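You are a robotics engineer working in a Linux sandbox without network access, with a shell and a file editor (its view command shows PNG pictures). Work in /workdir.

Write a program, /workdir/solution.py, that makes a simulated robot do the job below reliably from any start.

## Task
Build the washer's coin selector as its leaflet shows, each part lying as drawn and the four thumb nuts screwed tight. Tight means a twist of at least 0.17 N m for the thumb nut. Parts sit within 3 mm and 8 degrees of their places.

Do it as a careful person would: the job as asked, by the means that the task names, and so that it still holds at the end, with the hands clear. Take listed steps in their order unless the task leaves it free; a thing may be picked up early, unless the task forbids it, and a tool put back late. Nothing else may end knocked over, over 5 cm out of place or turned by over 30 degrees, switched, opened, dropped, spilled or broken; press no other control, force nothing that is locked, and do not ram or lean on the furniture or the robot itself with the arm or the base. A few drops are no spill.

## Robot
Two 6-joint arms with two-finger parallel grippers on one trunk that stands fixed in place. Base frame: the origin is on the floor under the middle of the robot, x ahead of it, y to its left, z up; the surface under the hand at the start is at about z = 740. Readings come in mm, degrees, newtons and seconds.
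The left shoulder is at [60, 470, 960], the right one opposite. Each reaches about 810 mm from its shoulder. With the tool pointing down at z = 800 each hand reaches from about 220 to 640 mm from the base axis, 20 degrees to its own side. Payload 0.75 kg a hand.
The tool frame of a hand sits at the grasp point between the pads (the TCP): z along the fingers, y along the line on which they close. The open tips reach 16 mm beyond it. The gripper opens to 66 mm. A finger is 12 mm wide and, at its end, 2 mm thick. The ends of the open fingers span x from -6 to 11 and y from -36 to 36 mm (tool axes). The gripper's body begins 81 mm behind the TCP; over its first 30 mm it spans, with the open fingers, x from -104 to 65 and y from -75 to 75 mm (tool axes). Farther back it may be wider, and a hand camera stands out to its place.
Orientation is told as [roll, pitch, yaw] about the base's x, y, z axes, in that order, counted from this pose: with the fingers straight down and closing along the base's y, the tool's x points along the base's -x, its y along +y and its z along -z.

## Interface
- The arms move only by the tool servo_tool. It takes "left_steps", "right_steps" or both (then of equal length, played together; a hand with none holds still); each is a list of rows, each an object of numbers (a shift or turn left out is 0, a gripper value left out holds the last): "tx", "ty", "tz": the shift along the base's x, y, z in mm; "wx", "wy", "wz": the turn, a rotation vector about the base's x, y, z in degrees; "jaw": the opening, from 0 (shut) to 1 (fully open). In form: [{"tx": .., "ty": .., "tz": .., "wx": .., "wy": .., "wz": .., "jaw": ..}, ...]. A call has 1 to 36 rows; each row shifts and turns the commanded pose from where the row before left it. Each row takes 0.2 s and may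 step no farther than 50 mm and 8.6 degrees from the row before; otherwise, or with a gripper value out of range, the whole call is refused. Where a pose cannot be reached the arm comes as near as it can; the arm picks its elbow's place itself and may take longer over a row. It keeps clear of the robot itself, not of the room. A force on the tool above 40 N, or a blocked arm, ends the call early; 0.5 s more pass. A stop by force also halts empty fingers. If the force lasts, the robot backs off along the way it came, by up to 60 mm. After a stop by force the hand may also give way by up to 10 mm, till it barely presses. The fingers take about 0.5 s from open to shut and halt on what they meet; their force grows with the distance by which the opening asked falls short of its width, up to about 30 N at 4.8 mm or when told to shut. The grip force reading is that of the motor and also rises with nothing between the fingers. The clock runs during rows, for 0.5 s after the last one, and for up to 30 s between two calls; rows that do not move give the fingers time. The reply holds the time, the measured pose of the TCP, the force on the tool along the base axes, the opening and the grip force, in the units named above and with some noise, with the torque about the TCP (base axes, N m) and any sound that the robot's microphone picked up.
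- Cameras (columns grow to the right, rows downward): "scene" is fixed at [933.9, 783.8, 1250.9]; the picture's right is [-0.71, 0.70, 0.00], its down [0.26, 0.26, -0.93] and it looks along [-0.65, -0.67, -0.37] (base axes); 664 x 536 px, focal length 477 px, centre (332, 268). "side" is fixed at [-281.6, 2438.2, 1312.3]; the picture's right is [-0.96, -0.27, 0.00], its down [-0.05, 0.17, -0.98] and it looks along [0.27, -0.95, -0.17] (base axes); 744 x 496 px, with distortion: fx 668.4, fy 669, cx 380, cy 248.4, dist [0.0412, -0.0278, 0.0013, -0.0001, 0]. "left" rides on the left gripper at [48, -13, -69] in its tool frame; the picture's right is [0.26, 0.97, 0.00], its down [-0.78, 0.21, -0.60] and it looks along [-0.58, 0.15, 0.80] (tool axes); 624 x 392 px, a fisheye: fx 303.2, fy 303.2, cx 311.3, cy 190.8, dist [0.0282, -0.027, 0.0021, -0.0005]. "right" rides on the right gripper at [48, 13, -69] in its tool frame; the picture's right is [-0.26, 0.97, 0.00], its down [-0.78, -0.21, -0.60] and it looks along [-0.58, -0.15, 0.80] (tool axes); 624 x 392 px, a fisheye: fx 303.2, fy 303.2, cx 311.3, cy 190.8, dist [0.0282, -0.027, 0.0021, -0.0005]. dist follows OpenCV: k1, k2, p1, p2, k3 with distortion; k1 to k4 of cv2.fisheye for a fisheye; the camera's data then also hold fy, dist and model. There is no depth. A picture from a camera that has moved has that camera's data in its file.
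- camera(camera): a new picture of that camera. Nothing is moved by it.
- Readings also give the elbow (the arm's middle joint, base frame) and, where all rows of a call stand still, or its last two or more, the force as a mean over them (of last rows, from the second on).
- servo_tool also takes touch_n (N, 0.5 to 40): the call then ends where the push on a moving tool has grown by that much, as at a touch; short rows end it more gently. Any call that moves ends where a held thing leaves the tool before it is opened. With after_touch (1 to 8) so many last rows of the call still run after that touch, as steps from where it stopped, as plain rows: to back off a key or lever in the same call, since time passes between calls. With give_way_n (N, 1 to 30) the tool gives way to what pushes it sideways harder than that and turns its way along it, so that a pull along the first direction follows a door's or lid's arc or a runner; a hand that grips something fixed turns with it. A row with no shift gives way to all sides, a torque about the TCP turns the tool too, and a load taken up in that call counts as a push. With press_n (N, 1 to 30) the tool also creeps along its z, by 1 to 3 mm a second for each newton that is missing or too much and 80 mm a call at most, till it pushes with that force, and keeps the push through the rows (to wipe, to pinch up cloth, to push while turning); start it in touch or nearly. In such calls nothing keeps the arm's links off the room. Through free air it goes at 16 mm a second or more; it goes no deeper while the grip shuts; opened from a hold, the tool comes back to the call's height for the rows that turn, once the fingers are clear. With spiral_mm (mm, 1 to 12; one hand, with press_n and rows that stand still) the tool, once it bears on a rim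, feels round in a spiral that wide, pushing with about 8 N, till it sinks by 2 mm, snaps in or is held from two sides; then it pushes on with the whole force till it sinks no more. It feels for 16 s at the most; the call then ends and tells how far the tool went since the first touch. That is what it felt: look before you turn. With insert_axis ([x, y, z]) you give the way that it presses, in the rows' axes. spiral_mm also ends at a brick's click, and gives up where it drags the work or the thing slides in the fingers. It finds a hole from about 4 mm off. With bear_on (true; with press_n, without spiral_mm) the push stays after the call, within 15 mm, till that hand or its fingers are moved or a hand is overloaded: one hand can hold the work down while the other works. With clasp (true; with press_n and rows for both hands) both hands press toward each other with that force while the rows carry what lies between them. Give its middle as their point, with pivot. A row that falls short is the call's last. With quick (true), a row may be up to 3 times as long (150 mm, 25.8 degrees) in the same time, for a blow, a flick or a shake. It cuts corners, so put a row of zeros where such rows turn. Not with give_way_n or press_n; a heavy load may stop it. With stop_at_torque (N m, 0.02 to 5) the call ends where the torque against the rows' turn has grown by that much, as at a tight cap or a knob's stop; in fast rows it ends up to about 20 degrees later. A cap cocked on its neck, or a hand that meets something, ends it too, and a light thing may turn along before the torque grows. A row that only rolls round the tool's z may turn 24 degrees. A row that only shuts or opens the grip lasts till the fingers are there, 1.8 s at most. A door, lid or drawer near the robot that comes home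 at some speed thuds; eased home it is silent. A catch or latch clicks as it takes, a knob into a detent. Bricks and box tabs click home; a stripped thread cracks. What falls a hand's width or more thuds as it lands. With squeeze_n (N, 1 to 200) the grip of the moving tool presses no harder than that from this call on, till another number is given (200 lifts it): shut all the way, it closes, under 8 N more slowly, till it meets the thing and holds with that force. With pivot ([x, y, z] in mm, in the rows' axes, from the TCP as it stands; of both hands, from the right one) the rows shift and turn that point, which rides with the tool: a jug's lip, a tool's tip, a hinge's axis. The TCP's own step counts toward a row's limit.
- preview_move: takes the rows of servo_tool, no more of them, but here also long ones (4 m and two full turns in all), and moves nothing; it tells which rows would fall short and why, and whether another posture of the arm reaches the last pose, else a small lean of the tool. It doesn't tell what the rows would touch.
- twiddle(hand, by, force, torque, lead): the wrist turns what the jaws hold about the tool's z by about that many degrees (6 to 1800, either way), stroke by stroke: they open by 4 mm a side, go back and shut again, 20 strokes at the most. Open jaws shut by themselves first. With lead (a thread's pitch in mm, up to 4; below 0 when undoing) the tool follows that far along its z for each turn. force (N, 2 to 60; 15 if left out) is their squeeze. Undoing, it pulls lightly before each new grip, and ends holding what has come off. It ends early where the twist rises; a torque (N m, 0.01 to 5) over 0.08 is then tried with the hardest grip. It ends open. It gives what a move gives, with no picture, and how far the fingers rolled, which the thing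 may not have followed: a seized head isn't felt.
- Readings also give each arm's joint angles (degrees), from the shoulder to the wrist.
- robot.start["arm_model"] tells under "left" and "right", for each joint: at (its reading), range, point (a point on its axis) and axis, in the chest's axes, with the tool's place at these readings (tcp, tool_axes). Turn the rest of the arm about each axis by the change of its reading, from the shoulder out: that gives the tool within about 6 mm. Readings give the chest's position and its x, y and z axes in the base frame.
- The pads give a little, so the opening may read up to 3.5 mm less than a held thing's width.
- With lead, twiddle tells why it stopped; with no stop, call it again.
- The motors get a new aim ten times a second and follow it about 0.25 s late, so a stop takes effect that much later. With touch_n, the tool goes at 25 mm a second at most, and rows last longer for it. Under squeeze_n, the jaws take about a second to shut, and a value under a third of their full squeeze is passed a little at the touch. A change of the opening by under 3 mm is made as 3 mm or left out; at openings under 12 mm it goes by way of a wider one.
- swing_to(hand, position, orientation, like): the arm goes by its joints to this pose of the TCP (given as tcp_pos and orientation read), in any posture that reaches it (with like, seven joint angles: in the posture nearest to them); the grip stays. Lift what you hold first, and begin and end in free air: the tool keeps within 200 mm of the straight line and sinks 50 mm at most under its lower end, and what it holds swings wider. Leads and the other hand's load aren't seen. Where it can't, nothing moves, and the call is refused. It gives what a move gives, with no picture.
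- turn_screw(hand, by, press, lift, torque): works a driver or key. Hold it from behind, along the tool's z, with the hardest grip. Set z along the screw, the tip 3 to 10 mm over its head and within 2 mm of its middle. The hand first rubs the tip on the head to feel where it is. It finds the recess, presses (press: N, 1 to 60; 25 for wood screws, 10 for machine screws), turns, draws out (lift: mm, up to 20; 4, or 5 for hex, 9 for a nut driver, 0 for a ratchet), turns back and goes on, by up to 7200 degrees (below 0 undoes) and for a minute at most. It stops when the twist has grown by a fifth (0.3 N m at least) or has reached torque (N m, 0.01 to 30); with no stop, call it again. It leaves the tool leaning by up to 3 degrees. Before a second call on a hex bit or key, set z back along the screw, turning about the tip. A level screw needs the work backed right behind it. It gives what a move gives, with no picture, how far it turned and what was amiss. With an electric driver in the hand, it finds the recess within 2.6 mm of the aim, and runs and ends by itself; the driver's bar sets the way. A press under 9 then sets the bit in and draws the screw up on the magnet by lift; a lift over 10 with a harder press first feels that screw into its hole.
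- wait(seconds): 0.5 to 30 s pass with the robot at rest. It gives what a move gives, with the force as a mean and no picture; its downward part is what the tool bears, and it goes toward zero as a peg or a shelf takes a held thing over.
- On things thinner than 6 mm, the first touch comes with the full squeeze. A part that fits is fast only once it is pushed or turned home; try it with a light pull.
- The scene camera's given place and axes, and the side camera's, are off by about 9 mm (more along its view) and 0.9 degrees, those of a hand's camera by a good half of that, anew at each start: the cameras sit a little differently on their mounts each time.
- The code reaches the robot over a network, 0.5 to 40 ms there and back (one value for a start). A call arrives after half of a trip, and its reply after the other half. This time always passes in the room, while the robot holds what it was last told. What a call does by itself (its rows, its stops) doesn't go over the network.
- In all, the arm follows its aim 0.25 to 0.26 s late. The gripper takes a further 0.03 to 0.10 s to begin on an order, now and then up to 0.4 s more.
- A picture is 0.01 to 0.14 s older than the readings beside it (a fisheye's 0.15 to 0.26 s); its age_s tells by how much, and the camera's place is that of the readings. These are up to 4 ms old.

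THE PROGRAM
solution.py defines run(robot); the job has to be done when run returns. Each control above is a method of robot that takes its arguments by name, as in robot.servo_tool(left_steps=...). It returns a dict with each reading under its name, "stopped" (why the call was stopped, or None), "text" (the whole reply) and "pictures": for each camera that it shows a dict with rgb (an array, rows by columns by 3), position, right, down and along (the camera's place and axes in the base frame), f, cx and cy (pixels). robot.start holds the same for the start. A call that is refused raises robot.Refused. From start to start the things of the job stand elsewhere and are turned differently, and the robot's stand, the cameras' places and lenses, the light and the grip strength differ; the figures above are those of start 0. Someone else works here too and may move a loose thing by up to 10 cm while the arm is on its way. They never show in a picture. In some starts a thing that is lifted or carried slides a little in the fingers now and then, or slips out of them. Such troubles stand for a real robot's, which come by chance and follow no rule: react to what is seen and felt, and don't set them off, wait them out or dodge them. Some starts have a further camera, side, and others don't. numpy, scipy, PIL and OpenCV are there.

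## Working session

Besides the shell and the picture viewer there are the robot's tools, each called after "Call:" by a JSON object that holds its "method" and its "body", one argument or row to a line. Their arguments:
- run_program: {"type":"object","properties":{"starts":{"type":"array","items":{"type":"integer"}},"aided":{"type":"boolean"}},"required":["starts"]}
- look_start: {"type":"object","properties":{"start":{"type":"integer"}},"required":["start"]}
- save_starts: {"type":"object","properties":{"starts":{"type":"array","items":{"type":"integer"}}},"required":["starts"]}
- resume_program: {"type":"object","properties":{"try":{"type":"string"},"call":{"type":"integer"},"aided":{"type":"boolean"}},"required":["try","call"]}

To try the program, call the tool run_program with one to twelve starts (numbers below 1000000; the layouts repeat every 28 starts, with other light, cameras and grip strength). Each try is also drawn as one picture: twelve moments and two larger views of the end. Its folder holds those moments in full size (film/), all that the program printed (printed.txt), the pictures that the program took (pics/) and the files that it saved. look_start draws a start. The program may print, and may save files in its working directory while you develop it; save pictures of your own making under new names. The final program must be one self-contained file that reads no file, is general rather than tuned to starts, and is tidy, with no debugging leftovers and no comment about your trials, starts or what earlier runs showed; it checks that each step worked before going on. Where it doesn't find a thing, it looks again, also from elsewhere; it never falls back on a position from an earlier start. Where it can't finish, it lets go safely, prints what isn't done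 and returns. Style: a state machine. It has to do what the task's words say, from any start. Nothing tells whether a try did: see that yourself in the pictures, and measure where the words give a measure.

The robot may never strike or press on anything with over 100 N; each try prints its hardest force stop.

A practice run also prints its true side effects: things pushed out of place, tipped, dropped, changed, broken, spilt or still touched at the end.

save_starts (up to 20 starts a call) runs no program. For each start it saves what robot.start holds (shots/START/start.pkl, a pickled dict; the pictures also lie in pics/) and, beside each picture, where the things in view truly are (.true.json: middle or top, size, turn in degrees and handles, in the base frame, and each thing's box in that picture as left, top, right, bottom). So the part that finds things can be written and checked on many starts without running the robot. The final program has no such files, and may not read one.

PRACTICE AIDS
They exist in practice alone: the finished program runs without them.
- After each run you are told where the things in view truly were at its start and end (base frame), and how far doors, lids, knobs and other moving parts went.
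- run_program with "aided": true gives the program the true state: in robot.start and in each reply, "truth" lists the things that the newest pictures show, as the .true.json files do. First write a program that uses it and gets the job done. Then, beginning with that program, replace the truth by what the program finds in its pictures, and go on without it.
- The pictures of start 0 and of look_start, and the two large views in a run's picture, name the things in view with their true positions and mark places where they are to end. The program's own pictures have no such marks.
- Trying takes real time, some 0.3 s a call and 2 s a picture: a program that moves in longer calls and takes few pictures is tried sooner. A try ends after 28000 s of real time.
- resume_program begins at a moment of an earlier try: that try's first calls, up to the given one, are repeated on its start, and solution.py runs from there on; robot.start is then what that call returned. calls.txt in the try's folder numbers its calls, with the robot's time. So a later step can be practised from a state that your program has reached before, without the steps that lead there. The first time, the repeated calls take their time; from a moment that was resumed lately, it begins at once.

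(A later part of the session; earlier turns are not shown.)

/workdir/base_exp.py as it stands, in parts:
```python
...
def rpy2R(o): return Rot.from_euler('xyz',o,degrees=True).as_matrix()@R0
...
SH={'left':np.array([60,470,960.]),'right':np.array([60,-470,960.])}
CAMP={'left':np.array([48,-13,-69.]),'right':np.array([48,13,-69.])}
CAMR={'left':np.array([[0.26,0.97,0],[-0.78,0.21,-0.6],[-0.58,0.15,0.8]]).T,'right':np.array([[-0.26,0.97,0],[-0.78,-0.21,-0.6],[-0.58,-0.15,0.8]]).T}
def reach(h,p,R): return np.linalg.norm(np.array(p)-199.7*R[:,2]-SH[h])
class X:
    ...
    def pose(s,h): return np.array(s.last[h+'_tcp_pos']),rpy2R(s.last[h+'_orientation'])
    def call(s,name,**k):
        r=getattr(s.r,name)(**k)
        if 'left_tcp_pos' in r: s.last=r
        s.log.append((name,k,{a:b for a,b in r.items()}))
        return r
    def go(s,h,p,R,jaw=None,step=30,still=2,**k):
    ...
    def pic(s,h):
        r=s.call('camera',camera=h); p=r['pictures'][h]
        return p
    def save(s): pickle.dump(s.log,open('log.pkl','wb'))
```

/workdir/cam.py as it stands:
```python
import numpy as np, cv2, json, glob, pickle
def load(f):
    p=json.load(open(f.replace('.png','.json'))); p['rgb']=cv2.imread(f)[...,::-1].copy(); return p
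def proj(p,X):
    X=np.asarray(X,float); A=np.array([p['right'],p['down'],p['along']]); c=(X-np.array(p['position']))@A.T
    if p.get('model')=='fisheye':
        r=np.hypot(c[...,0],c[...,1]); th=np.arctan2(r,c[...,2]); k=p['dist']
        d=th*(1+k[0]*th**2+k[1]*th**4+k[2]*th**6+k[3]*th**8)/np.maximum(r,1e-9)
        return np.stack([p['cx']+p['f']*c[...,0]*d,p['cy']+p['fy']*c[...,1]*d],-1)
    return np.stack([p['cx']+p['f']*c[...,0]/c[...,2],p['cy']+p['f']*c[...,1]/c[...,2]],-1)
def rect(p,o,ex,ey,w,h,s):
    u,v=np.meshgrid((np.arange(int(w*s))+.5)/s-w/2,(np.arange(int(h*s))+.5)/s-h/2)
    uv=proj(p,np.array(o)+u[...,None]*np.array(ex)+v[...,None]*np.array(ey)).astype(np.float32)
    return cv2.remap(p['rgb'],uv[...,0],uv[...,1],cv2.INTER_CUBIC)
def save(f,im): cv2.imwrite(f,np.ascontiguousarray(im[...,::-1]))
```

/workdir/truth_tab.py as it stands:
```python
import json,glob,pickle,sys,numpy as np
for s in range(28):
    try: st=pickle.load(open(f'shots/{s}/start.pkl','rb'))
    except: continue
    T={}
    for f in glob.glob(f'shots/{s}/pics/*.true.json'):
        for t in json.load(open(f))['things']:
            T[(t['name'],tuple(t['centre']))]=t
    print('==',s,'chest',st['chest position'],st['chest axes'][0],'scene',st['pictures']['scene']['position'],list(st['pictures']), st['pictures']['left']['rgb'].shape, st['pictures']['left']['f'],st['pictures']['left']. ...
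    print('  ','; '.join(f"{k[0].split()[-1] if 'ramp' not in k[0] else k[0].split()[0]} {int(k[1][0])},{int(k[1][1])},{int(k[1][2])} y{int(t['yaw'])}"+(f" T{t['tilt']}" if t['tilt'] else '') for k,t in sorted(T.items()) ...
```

View /workdir/pics/m1.png

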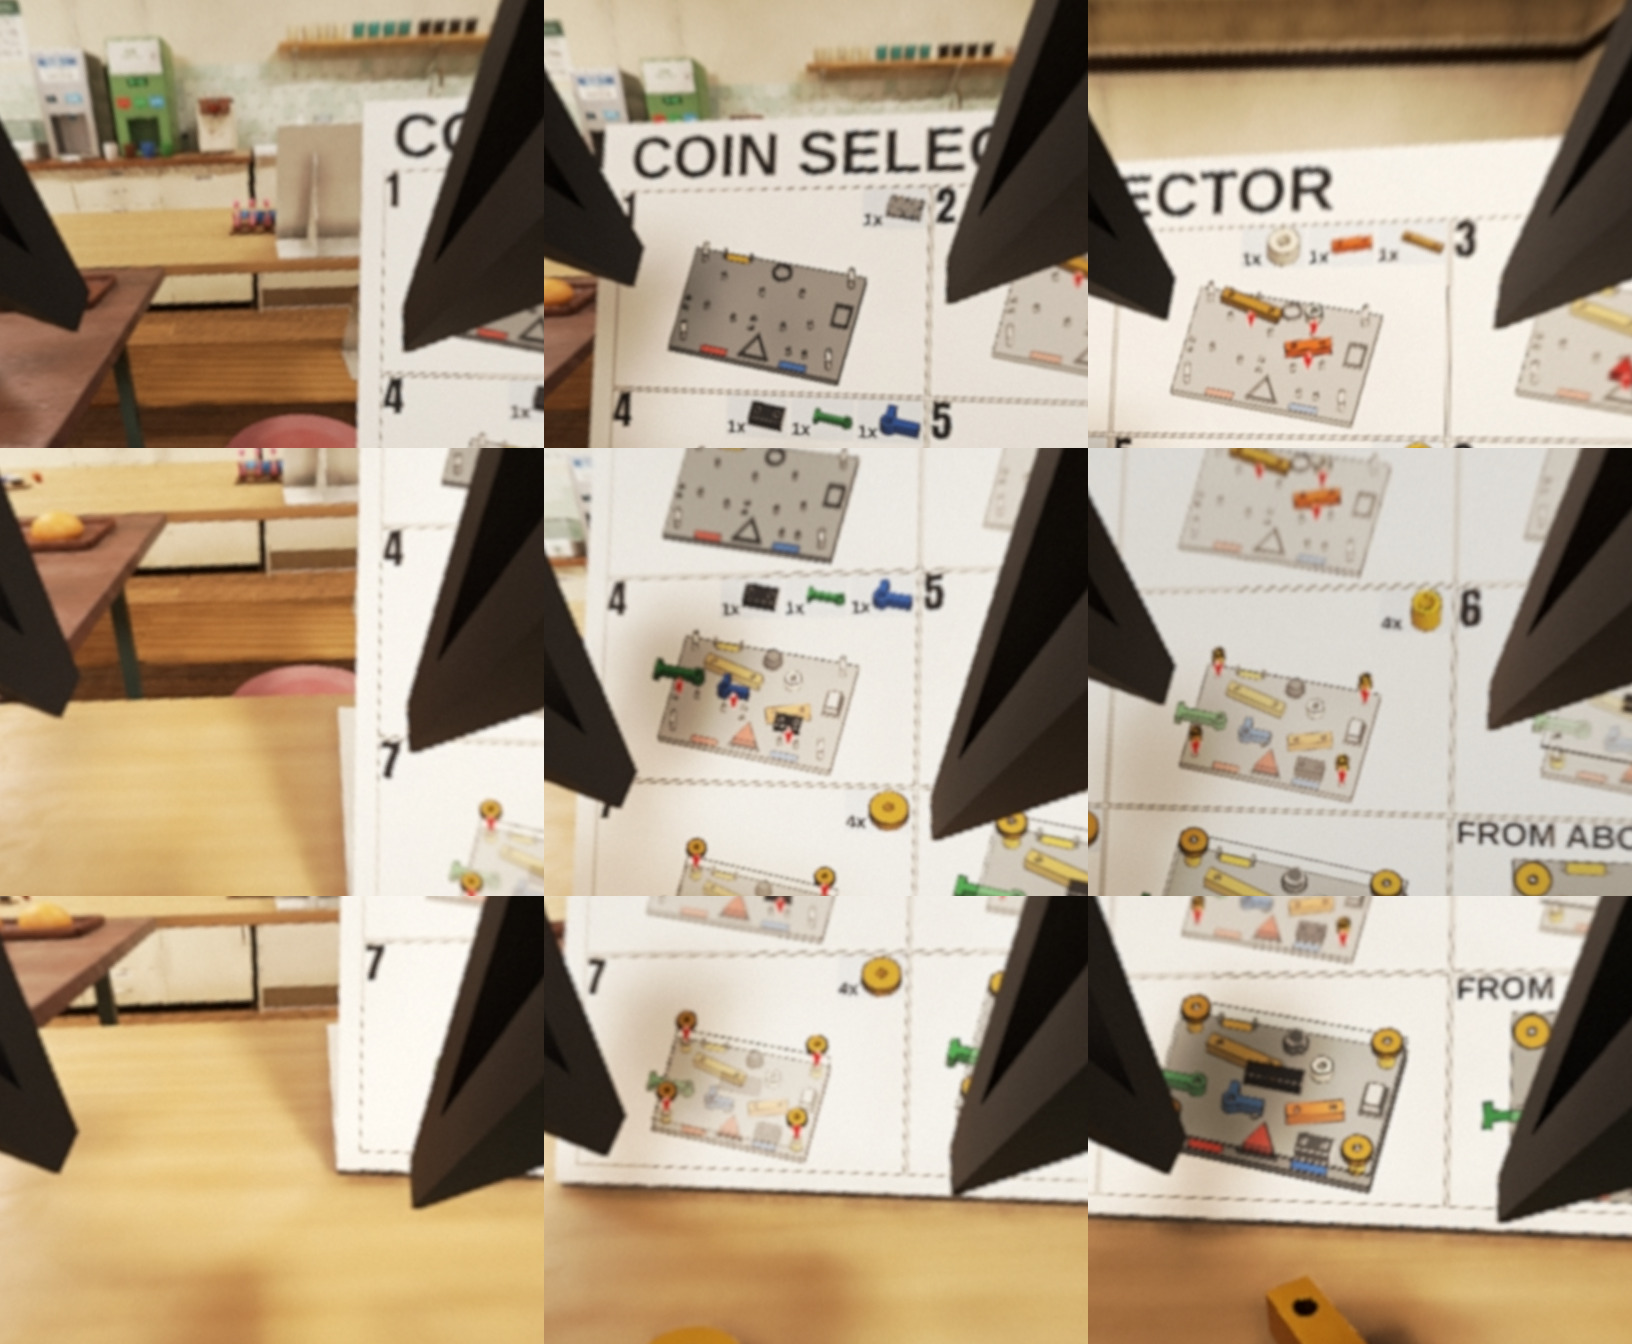

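```bash
cd /workdir; python3 - <<'E'
from cam import *
fs=sorted(glob.glob('runs/005_start4/pics/*_left.png'))[10:]
ims=[load(f)['rgb'][::-1,::-1] for f in fs]
save('pics/m1.png',np.vstack([np.hstack(ims[i*2:i*2+2]) for i in range(3)]))
E
cat base_exp.py > solution.py; cat >> solution.py <<'E'
def run(robot):
    x=X(robot); h='right'
    x.go('left',[330,300,1000],[0,0,0])
    n=np.array([-0.878,0,0.479]); up=np.array([0.479,0,0.878])
    for s,y in ((255,-70),(155,-70),(55,-70),(55,-75)):
            tgt=np.array([650,y,740])+s*up
            best=None
            for d in range(150 if y==-70 else 125,300,5):
              for pitch in range(-70,0,5):
                for yaw in range(-30,50,5):
                    R=rpy2R([0,pitch,yaw]); al=R@CAMR[h][:,2]
                    c=tgt-al*d; p=c-R@CAMP[h]
                    if reach(h,p,R)>595 or p[2]<815 or (p-tgt)@n<40: continue
                    sc=d/max(0.05,(-al@n))**1.0
                    if best is None or sc<best[0]: best=(sc,p,R,d)
            x.go(h,best[1],best[2],still=4); x.pic(h)
    x.save()
E
```

```text
(no output)
```

View /workdir/pics/m1.png

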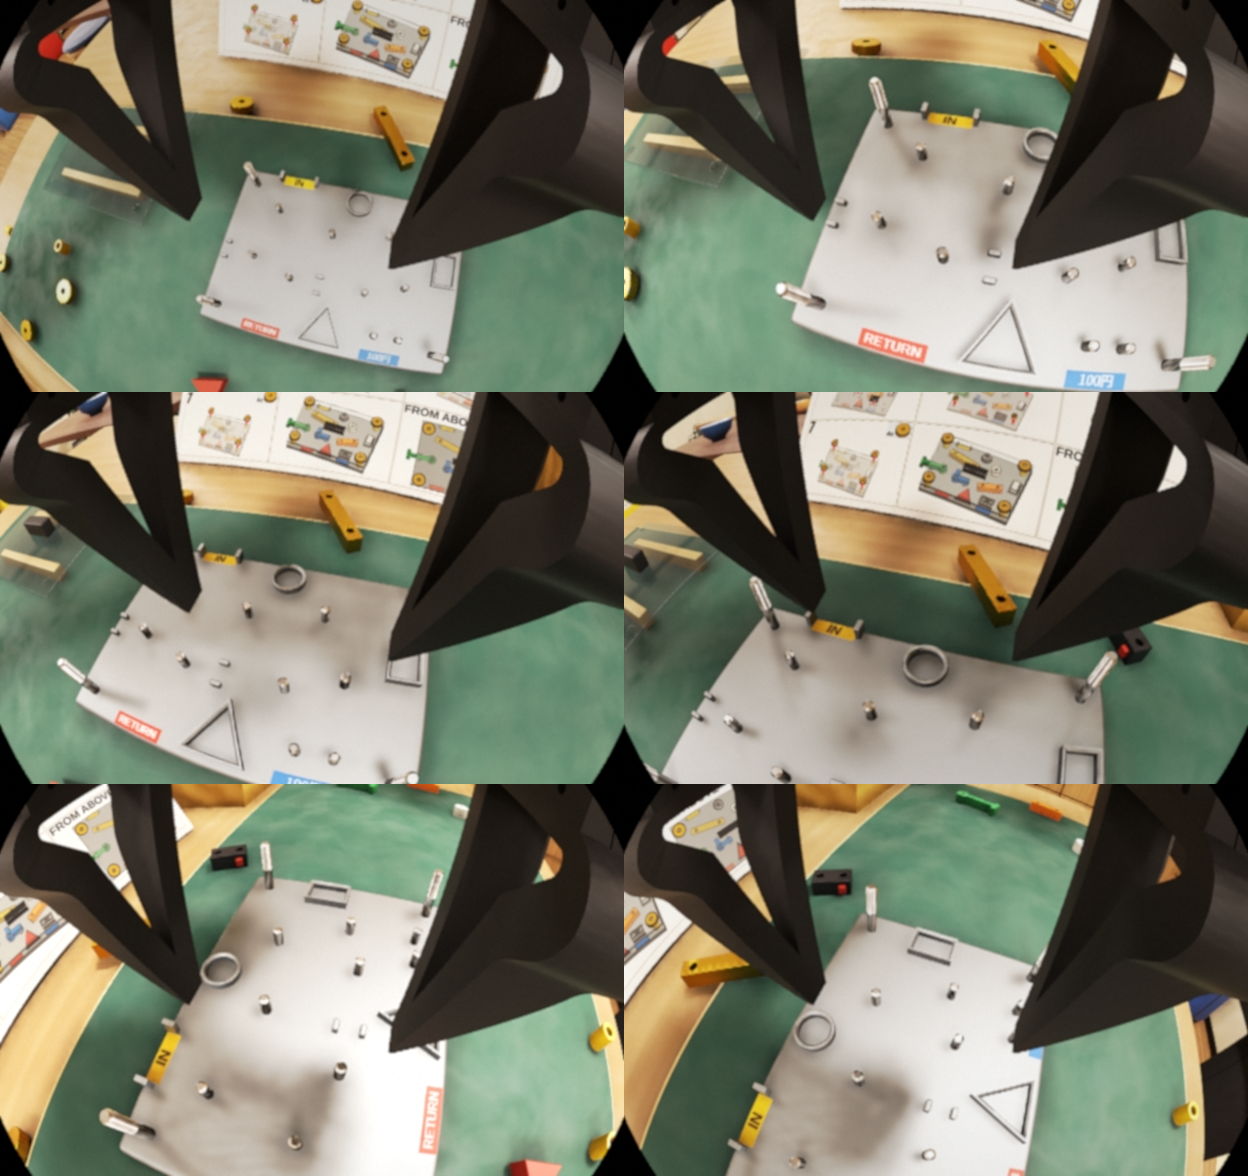

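Call:
{"method": "run_program", "body": {
  "starts": [4]
}}

```text
start 4: the program ran to its end; ended at 12 s after 9 calls; force stops 0; side effects: none; picture: runs/006_start4/film.png
truly, at the start (base frame, mm): long coin ramp middle [614.0, 76.0, 758.0], turned 30.0 degrees; short coin ramp middle [417.0, -317.0, 758.0], turned -4.0 degrees; parting wedge middle [364.0, 174.0, 758.0], turned -8.0 degrees; brake magnet middle [382.0, -46.0, 758.0], turned 162.0 degrees; gauge roller middle [372.0, -225.0, 758.0], turned -149.0 degrees; bounce anvil middle [608.0, -298.0, 758.0], turned -138.0 degrees; coin cradle middle [389.0, 17.0, 758.0], turned -74.0 degrees; return lever middle [514.0, -250.0, 758.0], turned -16.0 degrees; counting switch middle [587.0, -19.0, 758.0], turned 23.0 degrees; selector cover middle [540.0, 375.0, 776.0], turned -90.0 degrees; cover spacer middle [295.0, 82.0, 759.0], turned 128.0 degrees; cover spacer middle [306.0, 155.0, 759.0], turned 52.0 degrees; cover spacer middle [420.0, 390.0, 759.0], turned -90.0 degrees; cover spacer middle [396.0, 564.0, 746.0], turned 2.0 degrees; thumb nut middle [632.0, 240.0, 748.0], turned 5.0 degrees; thumb nut middle [379.0, 358.0, 757.0], turned 73.0 degrees
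truly, at the end (base frame, mm): long coin ramp middle [614.0, 76.0, 758.0], turned 30.0 degrees; short coin ramp middle [417.0, -317.0, 758.0], turned -4.0 degrees; parting wedge middle [364.0, 174.0, 758.0], turned -8.0 degrees; brake magnet middle [382.0, -46.0, 758.0], turned 162.0 degrees; gauge roller middle [372.0, -225.0, 758.0], turned -149.0 degrees; bounce anvil middle [608.0, -298.0, 758.0], turned -138.0 degrees; coin cradle middle [389.0, 17.0, 758.0], turned -74.0 degrees; return lever middle [514.0, -250.0, 758.0], turned -16.0 degrees; counting switch middle [587.0, -19.0, 758.0], turned 23.0 degrees; selector cover middle [540.0, 375.0, 776.0], turned -90.0 degrees; cover spacer middle [295.0, 82.0, 759.0], turned 128.0 degrees; cover spacer middle [306.0, 155.0, 759.0], turned 52.0 degrees; cover spacer middle [420.0, 390.0, 759.0], turned -90.0 degrees; cover spacer middle [396.0, 564.0, 746.0], turned 2.0 degrees; thumb nut middle [632.0, 240.0, 748.0], turned 5.0 degrees; thumb nut middle [379.0, 358.0, 757.0], turned 73.0 degrees
go left [ 330.  300. 1000.] [0. 0. 0.] reach 399 err [ 1.   0.2 -1.8] [ 0.2  0.5 -0.3] F [9.3, -6.2, 3.3] None []
go right [709.07 -82.85 955.62] [  0. -60.  20.] reach 595 err [-2.77 -4.55 -7.32] [-0.25  0.97  0.67] F [-18.1, -13.2, 0.2] None []
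go right [660.32 -77.29 884.58] [  0. -45.  15.] reach 589 err [0.58 4.69 6.52] [ 0.39 -0.62  0.31] F [-12.7, -10.7, 0.6] None []
go right [616.53 -86.58 820.43] [ -0. -25.  25.] reach 594 err [-2.73 -1.62 -2.23] [-0.12  0.05 -0.24] F [-18.0, -12.9, 1.1] None []
go right [622.32 -95.22 818.03] [ -0. -25.  30.] reach 593 err [ 3.58 -1.78  0.77] [ 0.31 -0.17 -0.32] F [-6.5, -4.9, 1.6] None []
```

```bash
cd /workdir; python3 - <<'E'
from cam import *
fs=sorted(glob.glob('runs/006_start4/pics/*_right.png'))[1:]
up=np.array([0.479,0,0.878])
T=[rect(load(f),np.array([655,-70,740])+s*up,[0,-1,0],-up,160,130,4.2) for f,s in zip(fs,(250,150,55,55))]
save('pics/m1.png',np.vstack([np.hstack(T[:2]),np.hstack(T[2:])]))
E
```

```text
(no output)
```

View /workdir/pics/m1.png

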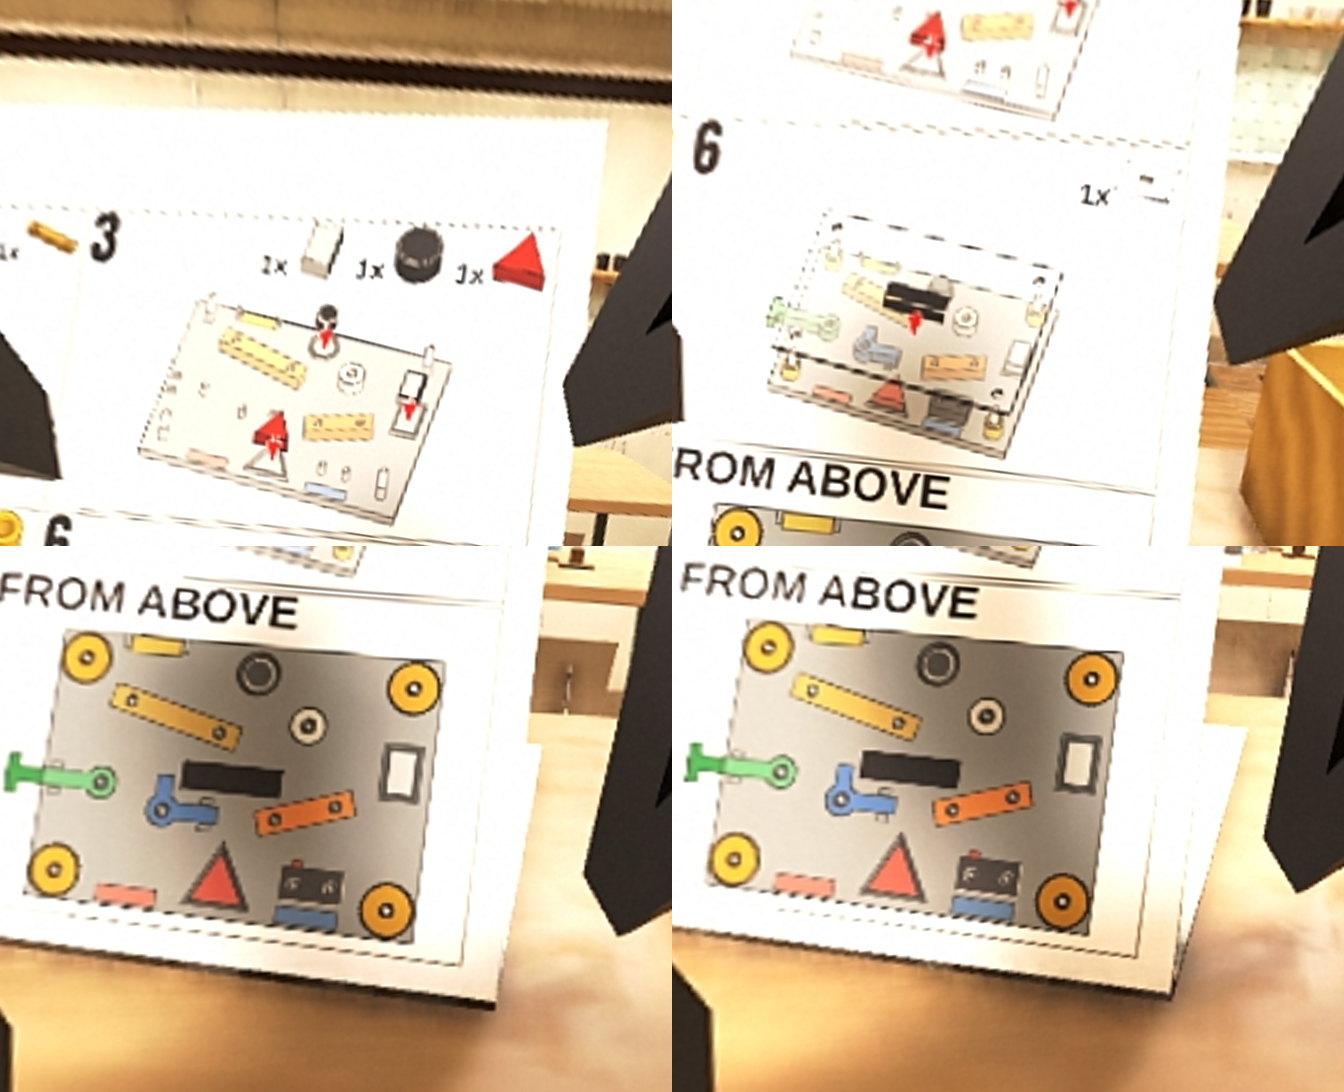

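```bash
cd /workdir; cp pics/m1.png pics/leaflet_col3.png
cat base_exp.py > solution.py; cat >> solution.py <<'E'
def run(robot):
    x=X(robot); h='left'
    x.go('right',[330,-300,1000],[0,0,0])
    x.go(h,[470,140,830],[0,0,0],still=4)
    def step(tag,rows,**k):
        p0,Ra=x.pose(h); r=x.call('servo_tool',left_steps=rows,**k); p,R=x.pose(h)
        print(tag,'t',r['time_s'],'p',p,'d',p-p0,'o',r['left_orientation'],'F',r['left_force'],'q',r['left_joint angles'],r['stopped'])
    for i in range(3): step('zero',[{},{},{}])
    for ax in 'zxy':
        for s in (1,-1):
            for i in range(7): step(ax+'%+d'%(2*s),[{'t'+ax:2*s},{},{}])
    x.call('wait',seconds=5); step('zero',[{}])
    for s in (1,-1,1,-1): step('z20',[{'tz':20*s},{},{},{}])
    for s in (1,-1): step('z20slow',[{'tz':2*s}]*10+[{},{},{}])
    x.save()
E
```

```text
(no output)
```

Call:
{"method": "run_program", "body": {
  "starts": [4]
}}

```text
start 4: the program ran to its end; ended at 74 s after 55 calls; force stops 0; side effects: none; picture: runs/007_start4/film.png
truly, at the start (base frame, mm): long coin ramp middle [614.0, 76.0, 758.0], turned 30.0 degrees; short coin ramp middle [417.0, -317.0, 758.0], turned -4.0 degrees; parting wedge middle [364.0, 174.0, 758.0], turned -8.0 degrees; brake magnet middle [382.0, -46.0, 758.0], turned 162.0 degrees; gauge roller middle [372.0, -225.0, 758.0], turned -149.0 degrees; bounce anvil middle [608.0, -298.0, 758.0], turned -138.0 degrees; coin cradle middle [389.0, 17.0, 758.0], turned -74.0 degrees; return lever middle [514.0, -250.0, 758.0], turned -16.0 degrees; counting switch middle [587.0, -19.0, 758.0], turned 23.0 degrees; selector cover middle [540.0, 375.0, 776.0], turned -90.0 degrees; cover spacer middle [295.0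, 82.0, 759.0], turned 128.0 degrees; cover spacer middle [306.0, 155.0, 759.0], turned 52.0 degrees; cover spacer middle [420.0, 390.0, 759.0], turned -90.0 degrees; cover spacer middle [396.0, 564.0, 746.0], turned 2.0 degrees; thumb nut middle [632.0, 240.0, 748.0], turned 5.0 degrees; thumb nut middle [379.0, 358.0, 757.0], turned 73.0 degrees
truly, at the end (base frame, mm): long coin ramp middle [614.0, 76.0, 758.0], turned 30.0 degrees; short coin ramp middle [417.0, -317.0, 758.0], turned -4.0 degrees; parting wedge middle [364.0, 174.0, 758.0], turned -8.0 degrees; brake magnet middle [382.0, -46.0, 758.0], turned 162.0 degrees; gauge roller middle [372.0, -225.0, 758.0], turned -149.0 degrees; bounce anvil middle [608.0, -298.0, 758.0], turned -138.0 degrees; coin cradle middle [389.0, 17.0, 758.0], turned -74.0 degrees; return lever middle [514.0, -250.0, 758.0], turned -16.0 degrees; counting switch middle [587.0, -19.0, 758.0], turned 23.0 degrees; selector cover middle [540.0, 375.0, 776.0], turned -90.0 degrees; cover spacer middle [295.0, 82.0, 759.0], turned 128.0 degrees; cover spacer middle [306.0, 155.0, 759.0], turned 52.0 degrees; cover spacer middle [420.0, 390.0, 759.0], turned -90.0 degrees; cover spacer middle [396.0, 564.0, 746.0], turned 2.0 degrees; thumb nut middle [632.0, 240.0, 748.0], turned 5.0 degrees; thumb nut middle [379.0, 358.0, 757.0], turned 73.0 degrees
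 45.5 p [464.4 148.8 817.8] d [-0.8  1.6 -0.2] o [0.9, 1.0, 0.0] F [14.3, -11.8, -3.6] q [38.5, 42.7, 0.0, 71.4, 0.0, 67.2, 38.4] None
y+2 t 46.6 p [464.7 151.5 817.7] d [ 0.3  2.7 -0.1] o [0.8, 1.0, 0.0] F [13.4, -11.8, -4.1] q [38.2, 42.4, 0.0, 72.0, 0.0, 66.9, 38.2] None
y+2 t 47.8 p [464.7 153.4 818.1] d [0.  1.9 0.4] o [0.8, 0.9, 0.0] F [14.4, -12.1, -4.3] q [38.0, 42.1, 0.0, 72.4, 0.0, 66.7, 38.0] None
y+2 t 48.9 p [464. 155. 818.] d [-0.7  1.6 -0.1] o [0.8, 0.9, 0.0] F [14.2, -10.9, -4.2] q [38.0, 41.9, 0.0, 73.0, 0.0, 66.4, 37.9] None
y-2 t 50.0 p [464.  155.1 818.2] d [0.  0.1 0.2] o [0.8, 0.9, 0.0] F [6.1, -5.5, -4.7] q [37.9, 41.8, 0.0, 73.0, 0.0, 66.4, 37.9] None
y-2 t 51.1 p [464.2 154.9 818.5] d [ 0.2 -0.2  0.3] o [0.8, 0.9, 0.1] F [0.6, -0.6, -3.6] q [38.0, 41.8, 0.0, 73.0, 0.0, 66.4, 38.0] None
y-2 t 52.2 p [464.9 152.8 820.6] d [ 0.7 -2.1  2.1] o [0.7, 0.7, 0.1] F [-5.6, 4.0, -3.3] q [38.1, 41.8, 0.0, 72.6, 0.0, 66.7, 38.1] None
y-2 t 53.4 p [465.7 151.8 822.8] d [ 0.8 -1.   2.2] o [0.5, 0.6, 0.1] F [-6.8, 6.4, -2.6] q [38.1, 41.8, 0.0, 72.1, -0.1, 66.9, 38.2] None
y-2 t 54.5 p [465.9 149.9 824.2] d [ 0.2 -1.9  1.4] o [0.5, 0.5, 0.1] F [-7.8, 5.5, -1.8] q [38.3, 41.8, 0.0, 71.8, -0.1, 67.1, 38.3] None
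y-2 t 55.6 p [465.4 147.3 825.5] d [-0.5 -2.6  1.3] o [0.3, 0.3, 0.0] F [-9.5, 8.5, -1.0] q [38.5, 41.8, 0.0, 71.5, -0.1, 67.2, 38.6] None
y-2 t 56.7 p [466.5 144.8 828.6] d [ 1.1 -2.5  3.1] o [0.1, 0.1, 0.0] F [-12.9, 10.4, 0.9] q [38.7, 41.8, 0.0, 70.9, -0.1, 67.5, 38.7] None
zero t 63.0 p [467.3 144.3 828.8] d [ 0.1 -0.1  0. ] o [0.1, 0.0, 0.0] F [-7.7, 7.5, 1.3] q [38.7, 41.9, 0.0, 70.7, -0.1, 67.5, 38.7] None
z20 t 64.3 p [463.8 146.6 832.9] d [-3.5  2.3  4.1] o [1.1, 1.3, 0.0] F [0.0, 0.4, -5.8] q [38.7, 41.9, 0.0, 69.9, -0.1, 70.0, 38.7] None
z20 t 65.6 p [468.7 142.4 831.2] d [ 4.9 -4.2 -1.7] o [-0.2, -0.3, 0.1] F [2.3, -1.8, 4.4] q [38.8, 41.9, 0.0, 70.2, -0.1, 67.6, 38.8] None
z20 t 66.9 p [464.1 145.9 833.5] d [-4.6  3.5  2.3] o [1.0, 1.2, 0.0] F [-1.1, 0.6, -5.9] q [38.8, 41.8, 0.0, 69.8, -0.1, 70.0, 38.8] None
z20 t 68.2 p [468.5 142.4 830.9] d [ 4.4 -3.5 -2.6] o [-0.1, -0.3, 0.0] F [2.6, -2.2, 3.4] q [38.8, 41.9, 0.0, 70.3, -0.1, 67.6, 38.8] None
z20slow t 71.3 p [464.2 145.1 835.3] d [-4.3  2.7  4.4] o [1.0, 1.1, 0.1] F [-2.1, 1.7, -5.7] q [38.8, 41.8, 0.0, 69.5, -0.1, 70.2, 38.8] None
z20slow t 74.5 p [469.3 141.1 831.8] d [ 5.1 -4.  -3.5] o [-0.2, -0.4, 0.1] F [1.7, -0.8, 3.7] q [38.8, 42.1, 0.0, 69.7, -0.1, 67.9, 38.8] None
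```

```bash
cd /workdir; cut -c1-170 runs/007_start4/printed.txt | sed 's/, /,/g' | head -38
```

```text
go right [ 330. -300. 1000.] [0. 0. 0.] reach 399 err [ 1.3 -0.8  2.1] [ 0.2  0.2 -0.1] F [8.6,5.6,1.6] None []
go left [470. 140. 830.] [0. 0. 0.] reach 531 err [-6.4  4.6 -2.8] [ 0.4  0.6 -0. ] F [-10.2,8.0,1.3] None []
zero t 7.4 p [463.8 144.4 827.2] d [ 0.2 -0.2  0. ] o [0.4,0.5,0.0] F [-10.3,8.4,1.7] q [38.9,41.9,0.0,71.0,0.0,67.8,38.8] None
zero t 8.5 p [464.  144.2 827.3] d [ 0.2 -0.2  0.1] o [0.4,0.5,0.0] F [-9.2,7.5,1.1] q [38.9,41.9,0.0,71.0,0.0,67.8,38.8] None
zero t 9.7 p [464.1 144.1 827.3] d [ 0.1 -0.1  0. ] o [0.4,0.5,0.0] F [-9.0,7.4,1.6] q [38.9,41.9,0.0,71.0,0.1,67.8,38.8] None
z+2 t 10.8 p [466.3 142.3 828.5] d [ 2.2 -1.8  1.2] o [0.2,0.2,0.0] F [-2.4,3.1,1.7] q [38.9,42.1,0.0,70.3,0.0,67.9,38.9] None
z+2 t 11.9 p [466.  142.3 828.6] d [-0.3  0.   0.1] o [0.2,0.3,0.1] F [-5.7,4.9,-0.4] q [38.9,42.1,0.0,70.3,0.0,68.0,39.0] None
z+2 t 13.0 p [465.4 142.6 828.5] d [-0.6  0.3 -0.1] o [0.3,0.3,0.1] F [1.1,-0.3,-1.1] q [38.9,42.1,0.0,70.3,0.0,68.1,39.0] None
z+2 t 14.2 p [464.6 143.1 828.6] d [-0.8  0.5  0.1] o [0.5,0.6,0.1] F [-2.2,1.6,-2.5] q [38.9,42.1,0.0,70.2,0.0,68.4,39.0] None
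z+2 t 15.3 p [463.9 143.7 829. ] d [-0.7  0.6  0.4] o [0.7,0.8,0.1] F [-5.3,4.5,-3.1] q [38.9,42.1,0.0,70.2,0.0,68.8,38.9] None
z+2 t 16.4 p [464.  143.7 830. ] d [0.1 0.  1. ] o [0.7,0.9,0.1] F [-4.4,4.0,-4.2] q [38.9,42.1,0.0,70.0,0.0,69.0,38.9] None
z+2 t 17.5 p [463.4 144.2 830.8] d [-0.6  0.5  0.8] o [0.9,1.1,0.0] F [-3.6,2.0,-4.3] q [38.9,42.1,0.0,69.9,0.0,69.4,38.9] None
z-2 t 18.6 p [463.6 144.  831.2] d [ 0.2 -0.2  0.4] o [0.8,1.0,0.0] F [-2.1,1.2,-1.7] q [38.9,42.1,0.0,69.9,0.0,69.4,38.9] None
z-2 t 19.8 p [464.3 143.8 831.5] d [ 0.7 -0.2  0.3] o [0.8,0.9,0.0] F [-3.7,1.4,-1.0] q [38.9,42.0,0.0,69.8,0.0,69.3,38.9] None
z-2 t 20.9 p [464.8 143.4 831.6] d [ 0.5 -0.4  0.1] o [0.6,0.7,0.0] F [-5.9,4.0,-0.3] q [38.9,42.0,0.0,69.8,0.0,69.2,38.9] None
z-2 t 22.0 p [466.2 142.3 831.6] d [ 1.4 -1.1  0. ] o [0.3,0.3,0.0] F [-3.4,2.3,1.8] q [38.9,42.0,0.0,69.8,0.0,68.7,38.9] None
z-2 t 23.1 p [467.2 141.6 831.5] d [ 1.  -0.7 -0.1] o [0.1,0.1,0.0] F [3.3,-2.7,2.0] q [38.9,42.1,0.0,69.8,0.0,68.3,38.9] None
z-2 t 24.2 p [467.2 141.6 831.3] d [ 0.   0.  -0.2] o [0.1,0.1,0.0] F [-2.7,1.6,2.3] q [38.9,42.1,0.0,69.8,0.0,68.3,38.9] None
z-2 t 25.4 p [468.3 140.7 831.2] d [ 1.1 -0.9 -0.1] o [-0.1,-0.2,0.0] F [-0.1,-1.3,2.6] q [38.9,42.1,0.0,69.8,0.0,67.9,38.9] None
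x+2 t 26.5 p [467.6 140.9 829.5] d [-0.7  0.2 -1.7] o [0.0,-0.1,0.0] F [-8.9,6.9,1.9] q [38.9,42.3,0.0,69.8,0.0,67.9,38.8] None
x+2 t 27.6 p [468.9 140.9 828.9] d [ 1.3  0.  -0.6] o [0.1,0.0,-0.1] F [-11.9,9.4,1.8] q [38.8,42.6,0.0,69.3,0.0,68.2,38.7] None
x+2 t 28.7 p [470.4 140.9 829. ] d [1.5 0.  0.1] o [0.1,0.0,0.0] F [-12.3,9.6,0.9] q [38.7,42.8,0.0,68.9,0.0,68.4,38.7] None
x+2 t 29.8 p [472.5 141.5 828.1] d [ 2.1  0.6 -0.9] o [0.1,0.1,0.0] F [-12.1,9.3,0.5] q [38.5,43.2,0.0,68.3,0.0,68.7,38.5] None
x+2 t 30.9 p [474.7 142.1 828.9] d [2.2 0.6 0.8] o [0.1,0.1,0.0] F [-12.9,10.4,0.9] q [38.4,43.4,0.0,67.8,0.0,69.0,38.3] None
x+2 t 32.1 p [476.7 142.5 829. ] d [2.  0.4 0.1] o [0.1,0.1,0.0] F [-12.3,9.4,0.3] q [38.2,43.7,0.0,67.2,0.0,69.3,38.1] None
x+2 t 33.2 p [478.2 141.6 828.3] d [ 1.5 -0.9 -0.7] o [0.1,0.1,0.0] F [-13.5,9.7,1.0] q [38.2,44.1,0.0,66.6,0.0,69.5,38.1] None
x-2 t 34.3 p [478.3 141.6 828.3] d [0.1 0.  0. ] o [0.1,0.1,0.0] F [-7.1,6.2,1.9] q [38.2,44.1,0.0,66.6,0.0,69.5,38.1] None
x-2 t 35.4 p [478.2 141.5 827. ] d [-0.1 -0.1 -1.3] o [0.1,0.0,0.0] F [5.9,-4.7,3.0] q [38.2,44.1,0.0,66.7,0.0,69.2,38.1] None
x-2 t 36.6 p [476.4 142.9 824.3] d [-1.8  1.4 -2.7] o [0.3,0.3,0.0] F [9.2,-7.2,0.0] q [38.2,44.1,0.0,67.3,0.0,69.0,38.2] None
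x-2 t 37.7 p [474.7 143.1 822.5] d [-1.7  0.2 -1.8] o [0.4,0.4,0.1] F [10.3,-7.4,-1.4] q [38.3,44.1,0.0,67.7,0.0,68.8,38.3] None
x-2 t 38.8 p [471.7 143.9 818.9] d [-3.   0.8 -3.6] o [0.6,0.7,0.1] F [11.4,-9.0,-3.4] q [38.4,44.1,0.0,68.5,0.0,68.4,38.5] None
x-2 t 39.9 p [468.9 145.  817.4] d [-2.8  1.1 -1.5] o [0.8,1.0,0.1] F [15.5,-12.2,-3.4] q [38.5,43.9,0.0,69.2,0.0,68.2,38.5] None
x-2 t 41.0 p [466.8 145.5 816.5] d [-2.1  0.5 -0.9] o [0.9,1.0,0.1] F [15.4,-12.1,-3.8] q [38.6,43.6,0.0,69.9,0.0,67.8,38.6] None
y+2 t 42.2 p [465.8 146.3 816.9] d [-1.   0.8  0.4] o [0.9,1.0,0.1] F [14.8,-11.8,-4.6] q [38.6,43.3,0.0,70.4,0.0,67.6,38.6] None
y+2 t 43.3 p [465.4 146.7 817.4] d [-0.4  0.4  0.5] o [0.9,1.0,0.1] F [14.1,-10.8,-3.8] q [38.6,43.2,0.0,70.6,0.0,67.6,38.6] None
y+2 t 44.4 p [465.2 147.2 818. ] d [-0.2  0.5  0.6] o [0.9,1.0,0.0] F [14.4,-12.2,-4.5] q [38.6,43.0,0.0,70.9,0.0,67.5,38.5] None
y+2 t 45.5 p [464.4 148.8 817.8] d [-0.8  1.6 -0.2] o [0.9,1.0,0.0] F [14.3,-11.8,-3.6] q [38.5,42.7,0.0,71.4,0.0,67.2,38.4] None
y+2 t 46.6 p [464.7 151.5 817.7] d [ 0.3  2.7 -0.1] o [0.8,1.0,0.0] F [13.4,-11.8,-4.1] q [38.2,42.4,0.0,72.0,0.0,66.9,38.2] None
```

```bash
cd /workdir; cat > kin.py <<'E'
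import numpy as np
from scipy.spatial.transform import Rotation as Rot
np.set_printoptions(precision=2,suppress=True,linewidth=200)
R0=np.diag([-1.,1,-1])
def rpy2R(o): return Rot.from_euler('xyz',o,degrees=True).as_matrix()@R0
def R2rpy(R): return Rot.from_matrix(R@R0).as_euler('xyz',degrees=True)
def rv(w): return Rot.from_rotvec(w).as_matrix()
IDX=[0,1,3,4,5,6]
class Kin:
    def __init__(s,start,h):
        m=start['arm_model'][h]; c=np.array(start['chest position']); A=np.array(start['chest axes']).T
        s.at=np.radians(m['at'])[IDX]; s.P=np.array(m['point'])[IDX]@A.T+c; s.A=np.array(m['axis'])[IDX]@A.T; s.A/=np.linalg.norm(s.A,axis=1)[:,None]
        s.p=A@np.array(m['tcp'])+c; s.R=Rot.from_matrix(A@np.array(m['tool_axes']).T).as_matrix()
    def fk(s,q):
        R=np.eye(3);t=np.zeros(3);ax=[];pt=[]
        for a,P,d in zip(s.A,s.P,q-s.at):
            ax.append(R@a);pt.append(R@P+t);Rj=rv(a*d);t=t+R@(P-Rj@P);R=R@Rj
        p=R@s.p+t;ax=np.array(ax);J=np.vstack([np.cross(ax,p-np.array(pt)).T,ax.T])
        return p,R@s.R,J
    def ik(s,p,R,q):
        q=q.copy()
        for _ in range(30):
            p1,R1,J=s.fk(q);e=np.r_[p-p1,Rot.from_matrix(R@R1.T).as_rotvec()]
            if np.abs(e).max()<1e-6: break
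            d=np.linalg.solve(J,e);q+=d*min(1,0.3/np.abs(d).max())
        return q
E
cat > an1.py <<'E'
from kin import *
import pickle,sys
st=pickle.load(open('shots/4/start.pkl','rb'));K=Kin(st,'left')
log=pickle.load(open('runs/007_start4/log.pkl','rb'))
p=np.array(st['left_tcp_pos']);R=rpy2R(st['left_orientation'])
for n,k,r in log:
    for row in k.get('left_steps',[]):
        p=p+[row.get(a,0) for a in('tx','ty','tz')];R=rv(np.radians([row.get(a,0) for a in('wx','wy','wz')]))@R
    q=np.radians(r['left_joint angles'])[IDX]
    pm,Rm,J=K.fk(q); qm=K.ik(np.array(r['left_tcp_pos']),rpy2R(r['left_orientation']),q)
    qc=K.ik(p,R,q)
    F=np.r_[np.array(r.get('left_mean force',r['left_force']))/1000,r['left_wrist_torque']]
    print(p,'dq',np.degrees(qc-qm),'tau',-J.T@F,'fkerr',pm-r['left_tcp_pos'])
E
python3 an1.py | awk 'NR<6 || NR%2==0'
```

```text
[ 332.   254.3 1081.4] dq [-0.05 -0.04  0.03  0.08 -0.05  0.06] tau [ 0.03  0.23  0.01 -0.07  0.1  -0.01] fkerr [-0.    0.38 -0.1 ]
[470.  140.  830.1] dq [-0.05  0.8  -2.12  0.02  0.53  0.05] tau [ 0.12 -1.05 -4.    0.11 -2.93  0.02] fkerr [-0.43  0.32 -0.59]
[470.  140.  830.1] dq [-0.08  0.8  -2.11  0.08  0.61 -0.01] tau [ 0.1  -0.86 -3.86  0.12 -2.89  0.04] fkerr [-0.2   0.17 -0.11]
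[470.  140.  830.1] dq [-0.08  0.75 -2.    0.08  0.55 -0.01] tau [-0.01 -0.83 -3.6   0.11 -2.68  0.05] fkerr [-0.4   0.37 -0.21]
[470.  140.  830.1] dq [-0.08  0.73 -1.95  0.08  0.52 -0.01] tau [ 0.08 -0.71 -3.42  0.11 -2.62  0.06] fkerr [-0.71  0.22 -0.21]
[470.  140.  832.1] dq [-0.1   0.35 -1.39  0.12  0.7  -0.04] tau [ 0.07 -0.96 -3.1  -0.06 -2.26 -0.03] fkerr [-0.34  0.37  0.14]
[470.  140.  836.1] dq [-0.14  0.11 -1.76  0.13  1.17 -0.19] tau [ 0.06 -0.36  0.15 -0.06  0.44 -0.03] fkerr [0.02 0.5  0.14]
[470.  140.  840.1] dq [-0.15 -0.24 -1.83  0.13  0.95 -0.19] tau [ 0.09 -2.43 -2.64 -0.01 -0.94  0.  ] fkerr [0.05 0.59 0.15]
[470.  140.  844.1] dq [-0.13 -0.51 -1.77  0.09  0.8  -0.05] tau [-0.12 -2.8  -2.41 -0.14 -0.59 -0.04] fkerr [ 0.2   0.38 -0.17]
[470.  140.  840.1] dq [-0.12 -0.19 -1.42  0.15  0.34 -0.06] tau [-0.09 -1.71 -2.04 -0.08 -1.1   0.01] fkerr [0.17 0.07 0.51]
[470.  140.  836.1] dq [-0.11  0.2  -1.29  0.13  0.61 -0.06] tau [ 0.01 -0.12 -0.73 -0.08 -0.66 -0.03] fkerr [-0.11  0.26  0.38]
[470.  140.  832.1] dq [-0.09  0.44 -1.    0.1   0.35 -0.03] tau [-0.    0.7  -0.31 -0.03 -0.73 -0.  ] fkerr [-0.2   0.23 -0.24]
[472.  140.  830.1] dq [-0.28  0.78 -1.6   0.15  0.83 -0.23] tau [-0.18 -0.38 -2.44 -0.14 -1.76 -0.02] fkerr [ 0.14  0.34 -0.27]
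[476.  140.  830.1] dq [-0.36  0.85 -1.84  0.17  0.86 -0.32] tau [-0.16 -1.53 -4.54 -0.1  -2.91 -0.02] fkerr [0.05 0.51 0.02]
[480.  140.  830.1] dq [-0.21  0.92 -1.98  0.1   0.86 -0.15] tau [-0.15 -1.41 -4.49 -0.12 -2.95 -0.05] fkerr [-0.59 -0.08 -0.04]
[484.  140.  830.1] dq [-0.28  0.91 -2.09  0.1   0.98 -0.22] tau [-0.01 -1.49 -4.56 -0.03 -3.05 -0.02] fkerr [-0.53 -0.03 -0.06]
[480.  140.  830.1] dq [-0.05  0.16 -0.94  0.17  0.65 -0.01] tau [ 0.01  1.83  2.56 -0.05  1.18  0.02] fkerr [-0.13 -0.25  0.75]
[476.  140.  830.1] dq [ 0.12 -0.46 -0.68  0.16  0.52  0.07] tau [0.31 1.41 3.83 0.07 2.45 0.01] fkerr [-0.34 -0.1   0.38]
[472.  140.  830.1] dq [ 0.18 -0.89 -0.94  0.09  0.49  0.16] tau [0.2  0.31 4.75 0.1  3.62 0.02] fkerr [-0.1   0.06  0.11]
[470.  142.  830.1] dq [ 0.02 -0.91 -1.02  0.17  0.53 -0.04] tau [ 0.08  0.29  4.73 -0.02  3.59 -0.01] fkerr [ 0.01 -0.02  0.34]
[470.  146.  830.1] dq [-0.29 -1.11 -0.42  0.17  0.12 -0.25] tau [-0.16  0.29  4.63 -0.07  3.46 -0.03] fkerr [-0.72  0.14 -0.41]
[470.  150.  830.1] dq [-0.27 -0.99 -0.73  0.1   0.37 -0.2 ] tau [ 0.02  0.39  4.88 -0.05  3.63 -0.04] fkerr [-0.03  0.29  0.08]
[470.  154.  830.1] dq [-0.38 -0.87 -0.9   0.17  0.51 -0.34] tau [-0.25  0.38  4.79 -0.12  3.52 -0.01] fkerr [-0.33 -0.15 -0.45]
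[470.  150.  830.1] dq [-0.03 -0.38 -1.71  0.17  0.83 -0.09] tau [ 0.29 -1.79 -0.71  0.06  0.27 -0.01] fkerr [-0.34 -0.2  -0.06]
[470.  146.  830.1] dq [ 0.17  0.18 -1.86  0.11  0.84  0.13] tau [ 0.1  -2.1  -3.26  0.06 -1.55  0.05] fkerr [ 0.44  0.39 -0.09]
[470.  142.  830.1] dq [ 0.09  0.67 -2.21  0.14  1.06  0.14] tau [ 0.3  -1.93 -3.96  0.09 -2.23  0.03] fkerr [0.31 0.63 0.08]
[470.  140.  830.1] dq [ 0.12  0.81 -1.79  0.17  0.86  0.16] tau [ 0.15 -1.15 -3.64  0.04 -2.34  0.01] fkerr [-0.16  0.15 -0.28]
[470.  140.  850.1] dq [ 0.09 -0.74 -2.13  0.13  1.11  0.16] tau [ 0.29 -2.86 -1.72  0.04  0.   -0.01] fkerr [-0.15  0.67 -0.4 ]
[470.  140.  850.1] dq [ 0.06 -0.73 -2.03  0.12  1.14  0.13] tau [ 0.15 -2.67 -1.67  0.04 -0.03 -0.03] fkerr [-0.42  0.19  0.38]
[470.  140.  850.1] dq [-0.03 -0.65 -1.82  0.18  0.92 -0.08] tau [ 0.09 -2.97 -2.    0.02 -0.15  0.01] fkerr [0.2  0.41 0.03]
```

```bash
cd /workdir; cat base_exp.py kin.py > solution.py; cat >> solution.py <<'E'
def tilted(h,p,yaw,lim=580,extra=0):
    r=np.array(p)-SH[h]; r[2]=0; r/=np.linalg.norm(r); ax=np.cross(r,[0,0,1.])
    for t in range(0,60):
        R=rv(ax*np.radians(t))@rpy2R([0,0,yaw])
        if reach(h,p,R)<lim: return rv(ax*np.radians(t+extra))@rpy2R([0,0,yaw])
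def run(robot):
    x=X(robot); t0=time.time(); print('wall',t0%10000)
    cov=[t for t in robot.start['truth'] if t['name']=='selector cover'][0]['centre']
    pc=np.array([cov[0]-50,cov[1]-275,0.]); rng=np.random.default_rng(1)
    for h,sg in (('left',1),('right',-1)):
        o='right' if h=='left' else 'left'
        x.call('swing_to',hand=o,position=[300,-sg*400,950],orientation=[0,0,0])
        K=Kin(robot.start,h)
        p=np.array([400,sg*200,900.]);R=rpy2R([0,0,0])
        x.call('swing_to',hand=h,position=list(p),orientation=[0,0,0])
        def to(p1,R1,still=3):
            nonlocal p,R
            w=Rot.from_matrix(R1@R.T).as_rotvec(degrees=True); n=int(max(np.linalg.norm(p1-p)/30,np.linalg.norm(w)/8))+1
            d=(p1-p)/n;w=w/n
            r=x.call('servo_tool',**{h+'_steps':[dict(tx=d[0],ty=d[1],tz=d[2],wx=w[0],wy=w[1],wz=w[2])]*n+[{}]*still})
            p,R=p1,R1; x.log[-1][2]['cmd']=(h,p,R)
            if 'reach' in r['text'] or r['stopped']: print('SHORT',p1)
        for k,(dx,dy,z,yaw,ex) in enumerate([(0,0,880,0,0),(0,0,835,-sg*45,0),(-30,40,825,0,0),(30,40,825,sg*40,0),(30,-40,825,-sg*90,0),(-30,-40,825,-sg*30,8),(0,0,850,-sg*135,0),(0,20,840,sg*90,0)]):
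            p1=pc+[dx,dy,z]; R1=tilted(h,p1,yaw,extra=ex); to(p1,R1); x.pic(h)
            if k%2: continue
            q=K.ik(p,R,np.radians(x.last[h+'_joint angles'])[IDX])
            for a in (1.5,-1.5,1.2,1.4,-1.2,0):
                pp,RR,_=K.fk(q+np.radians(a*np.array([.5,1,-1,.4,.7,.5])))
                to(pp,RR)
            x.pic(h)
        to(np.array([400,sg*200,900.]),rpy2R([0,0,0]))
    x.log.insert(0,('start',{},robot.start)); x.save(); print('wall',time.time()%10000,time.time()-t0)
E
```

```text
(no output)
```

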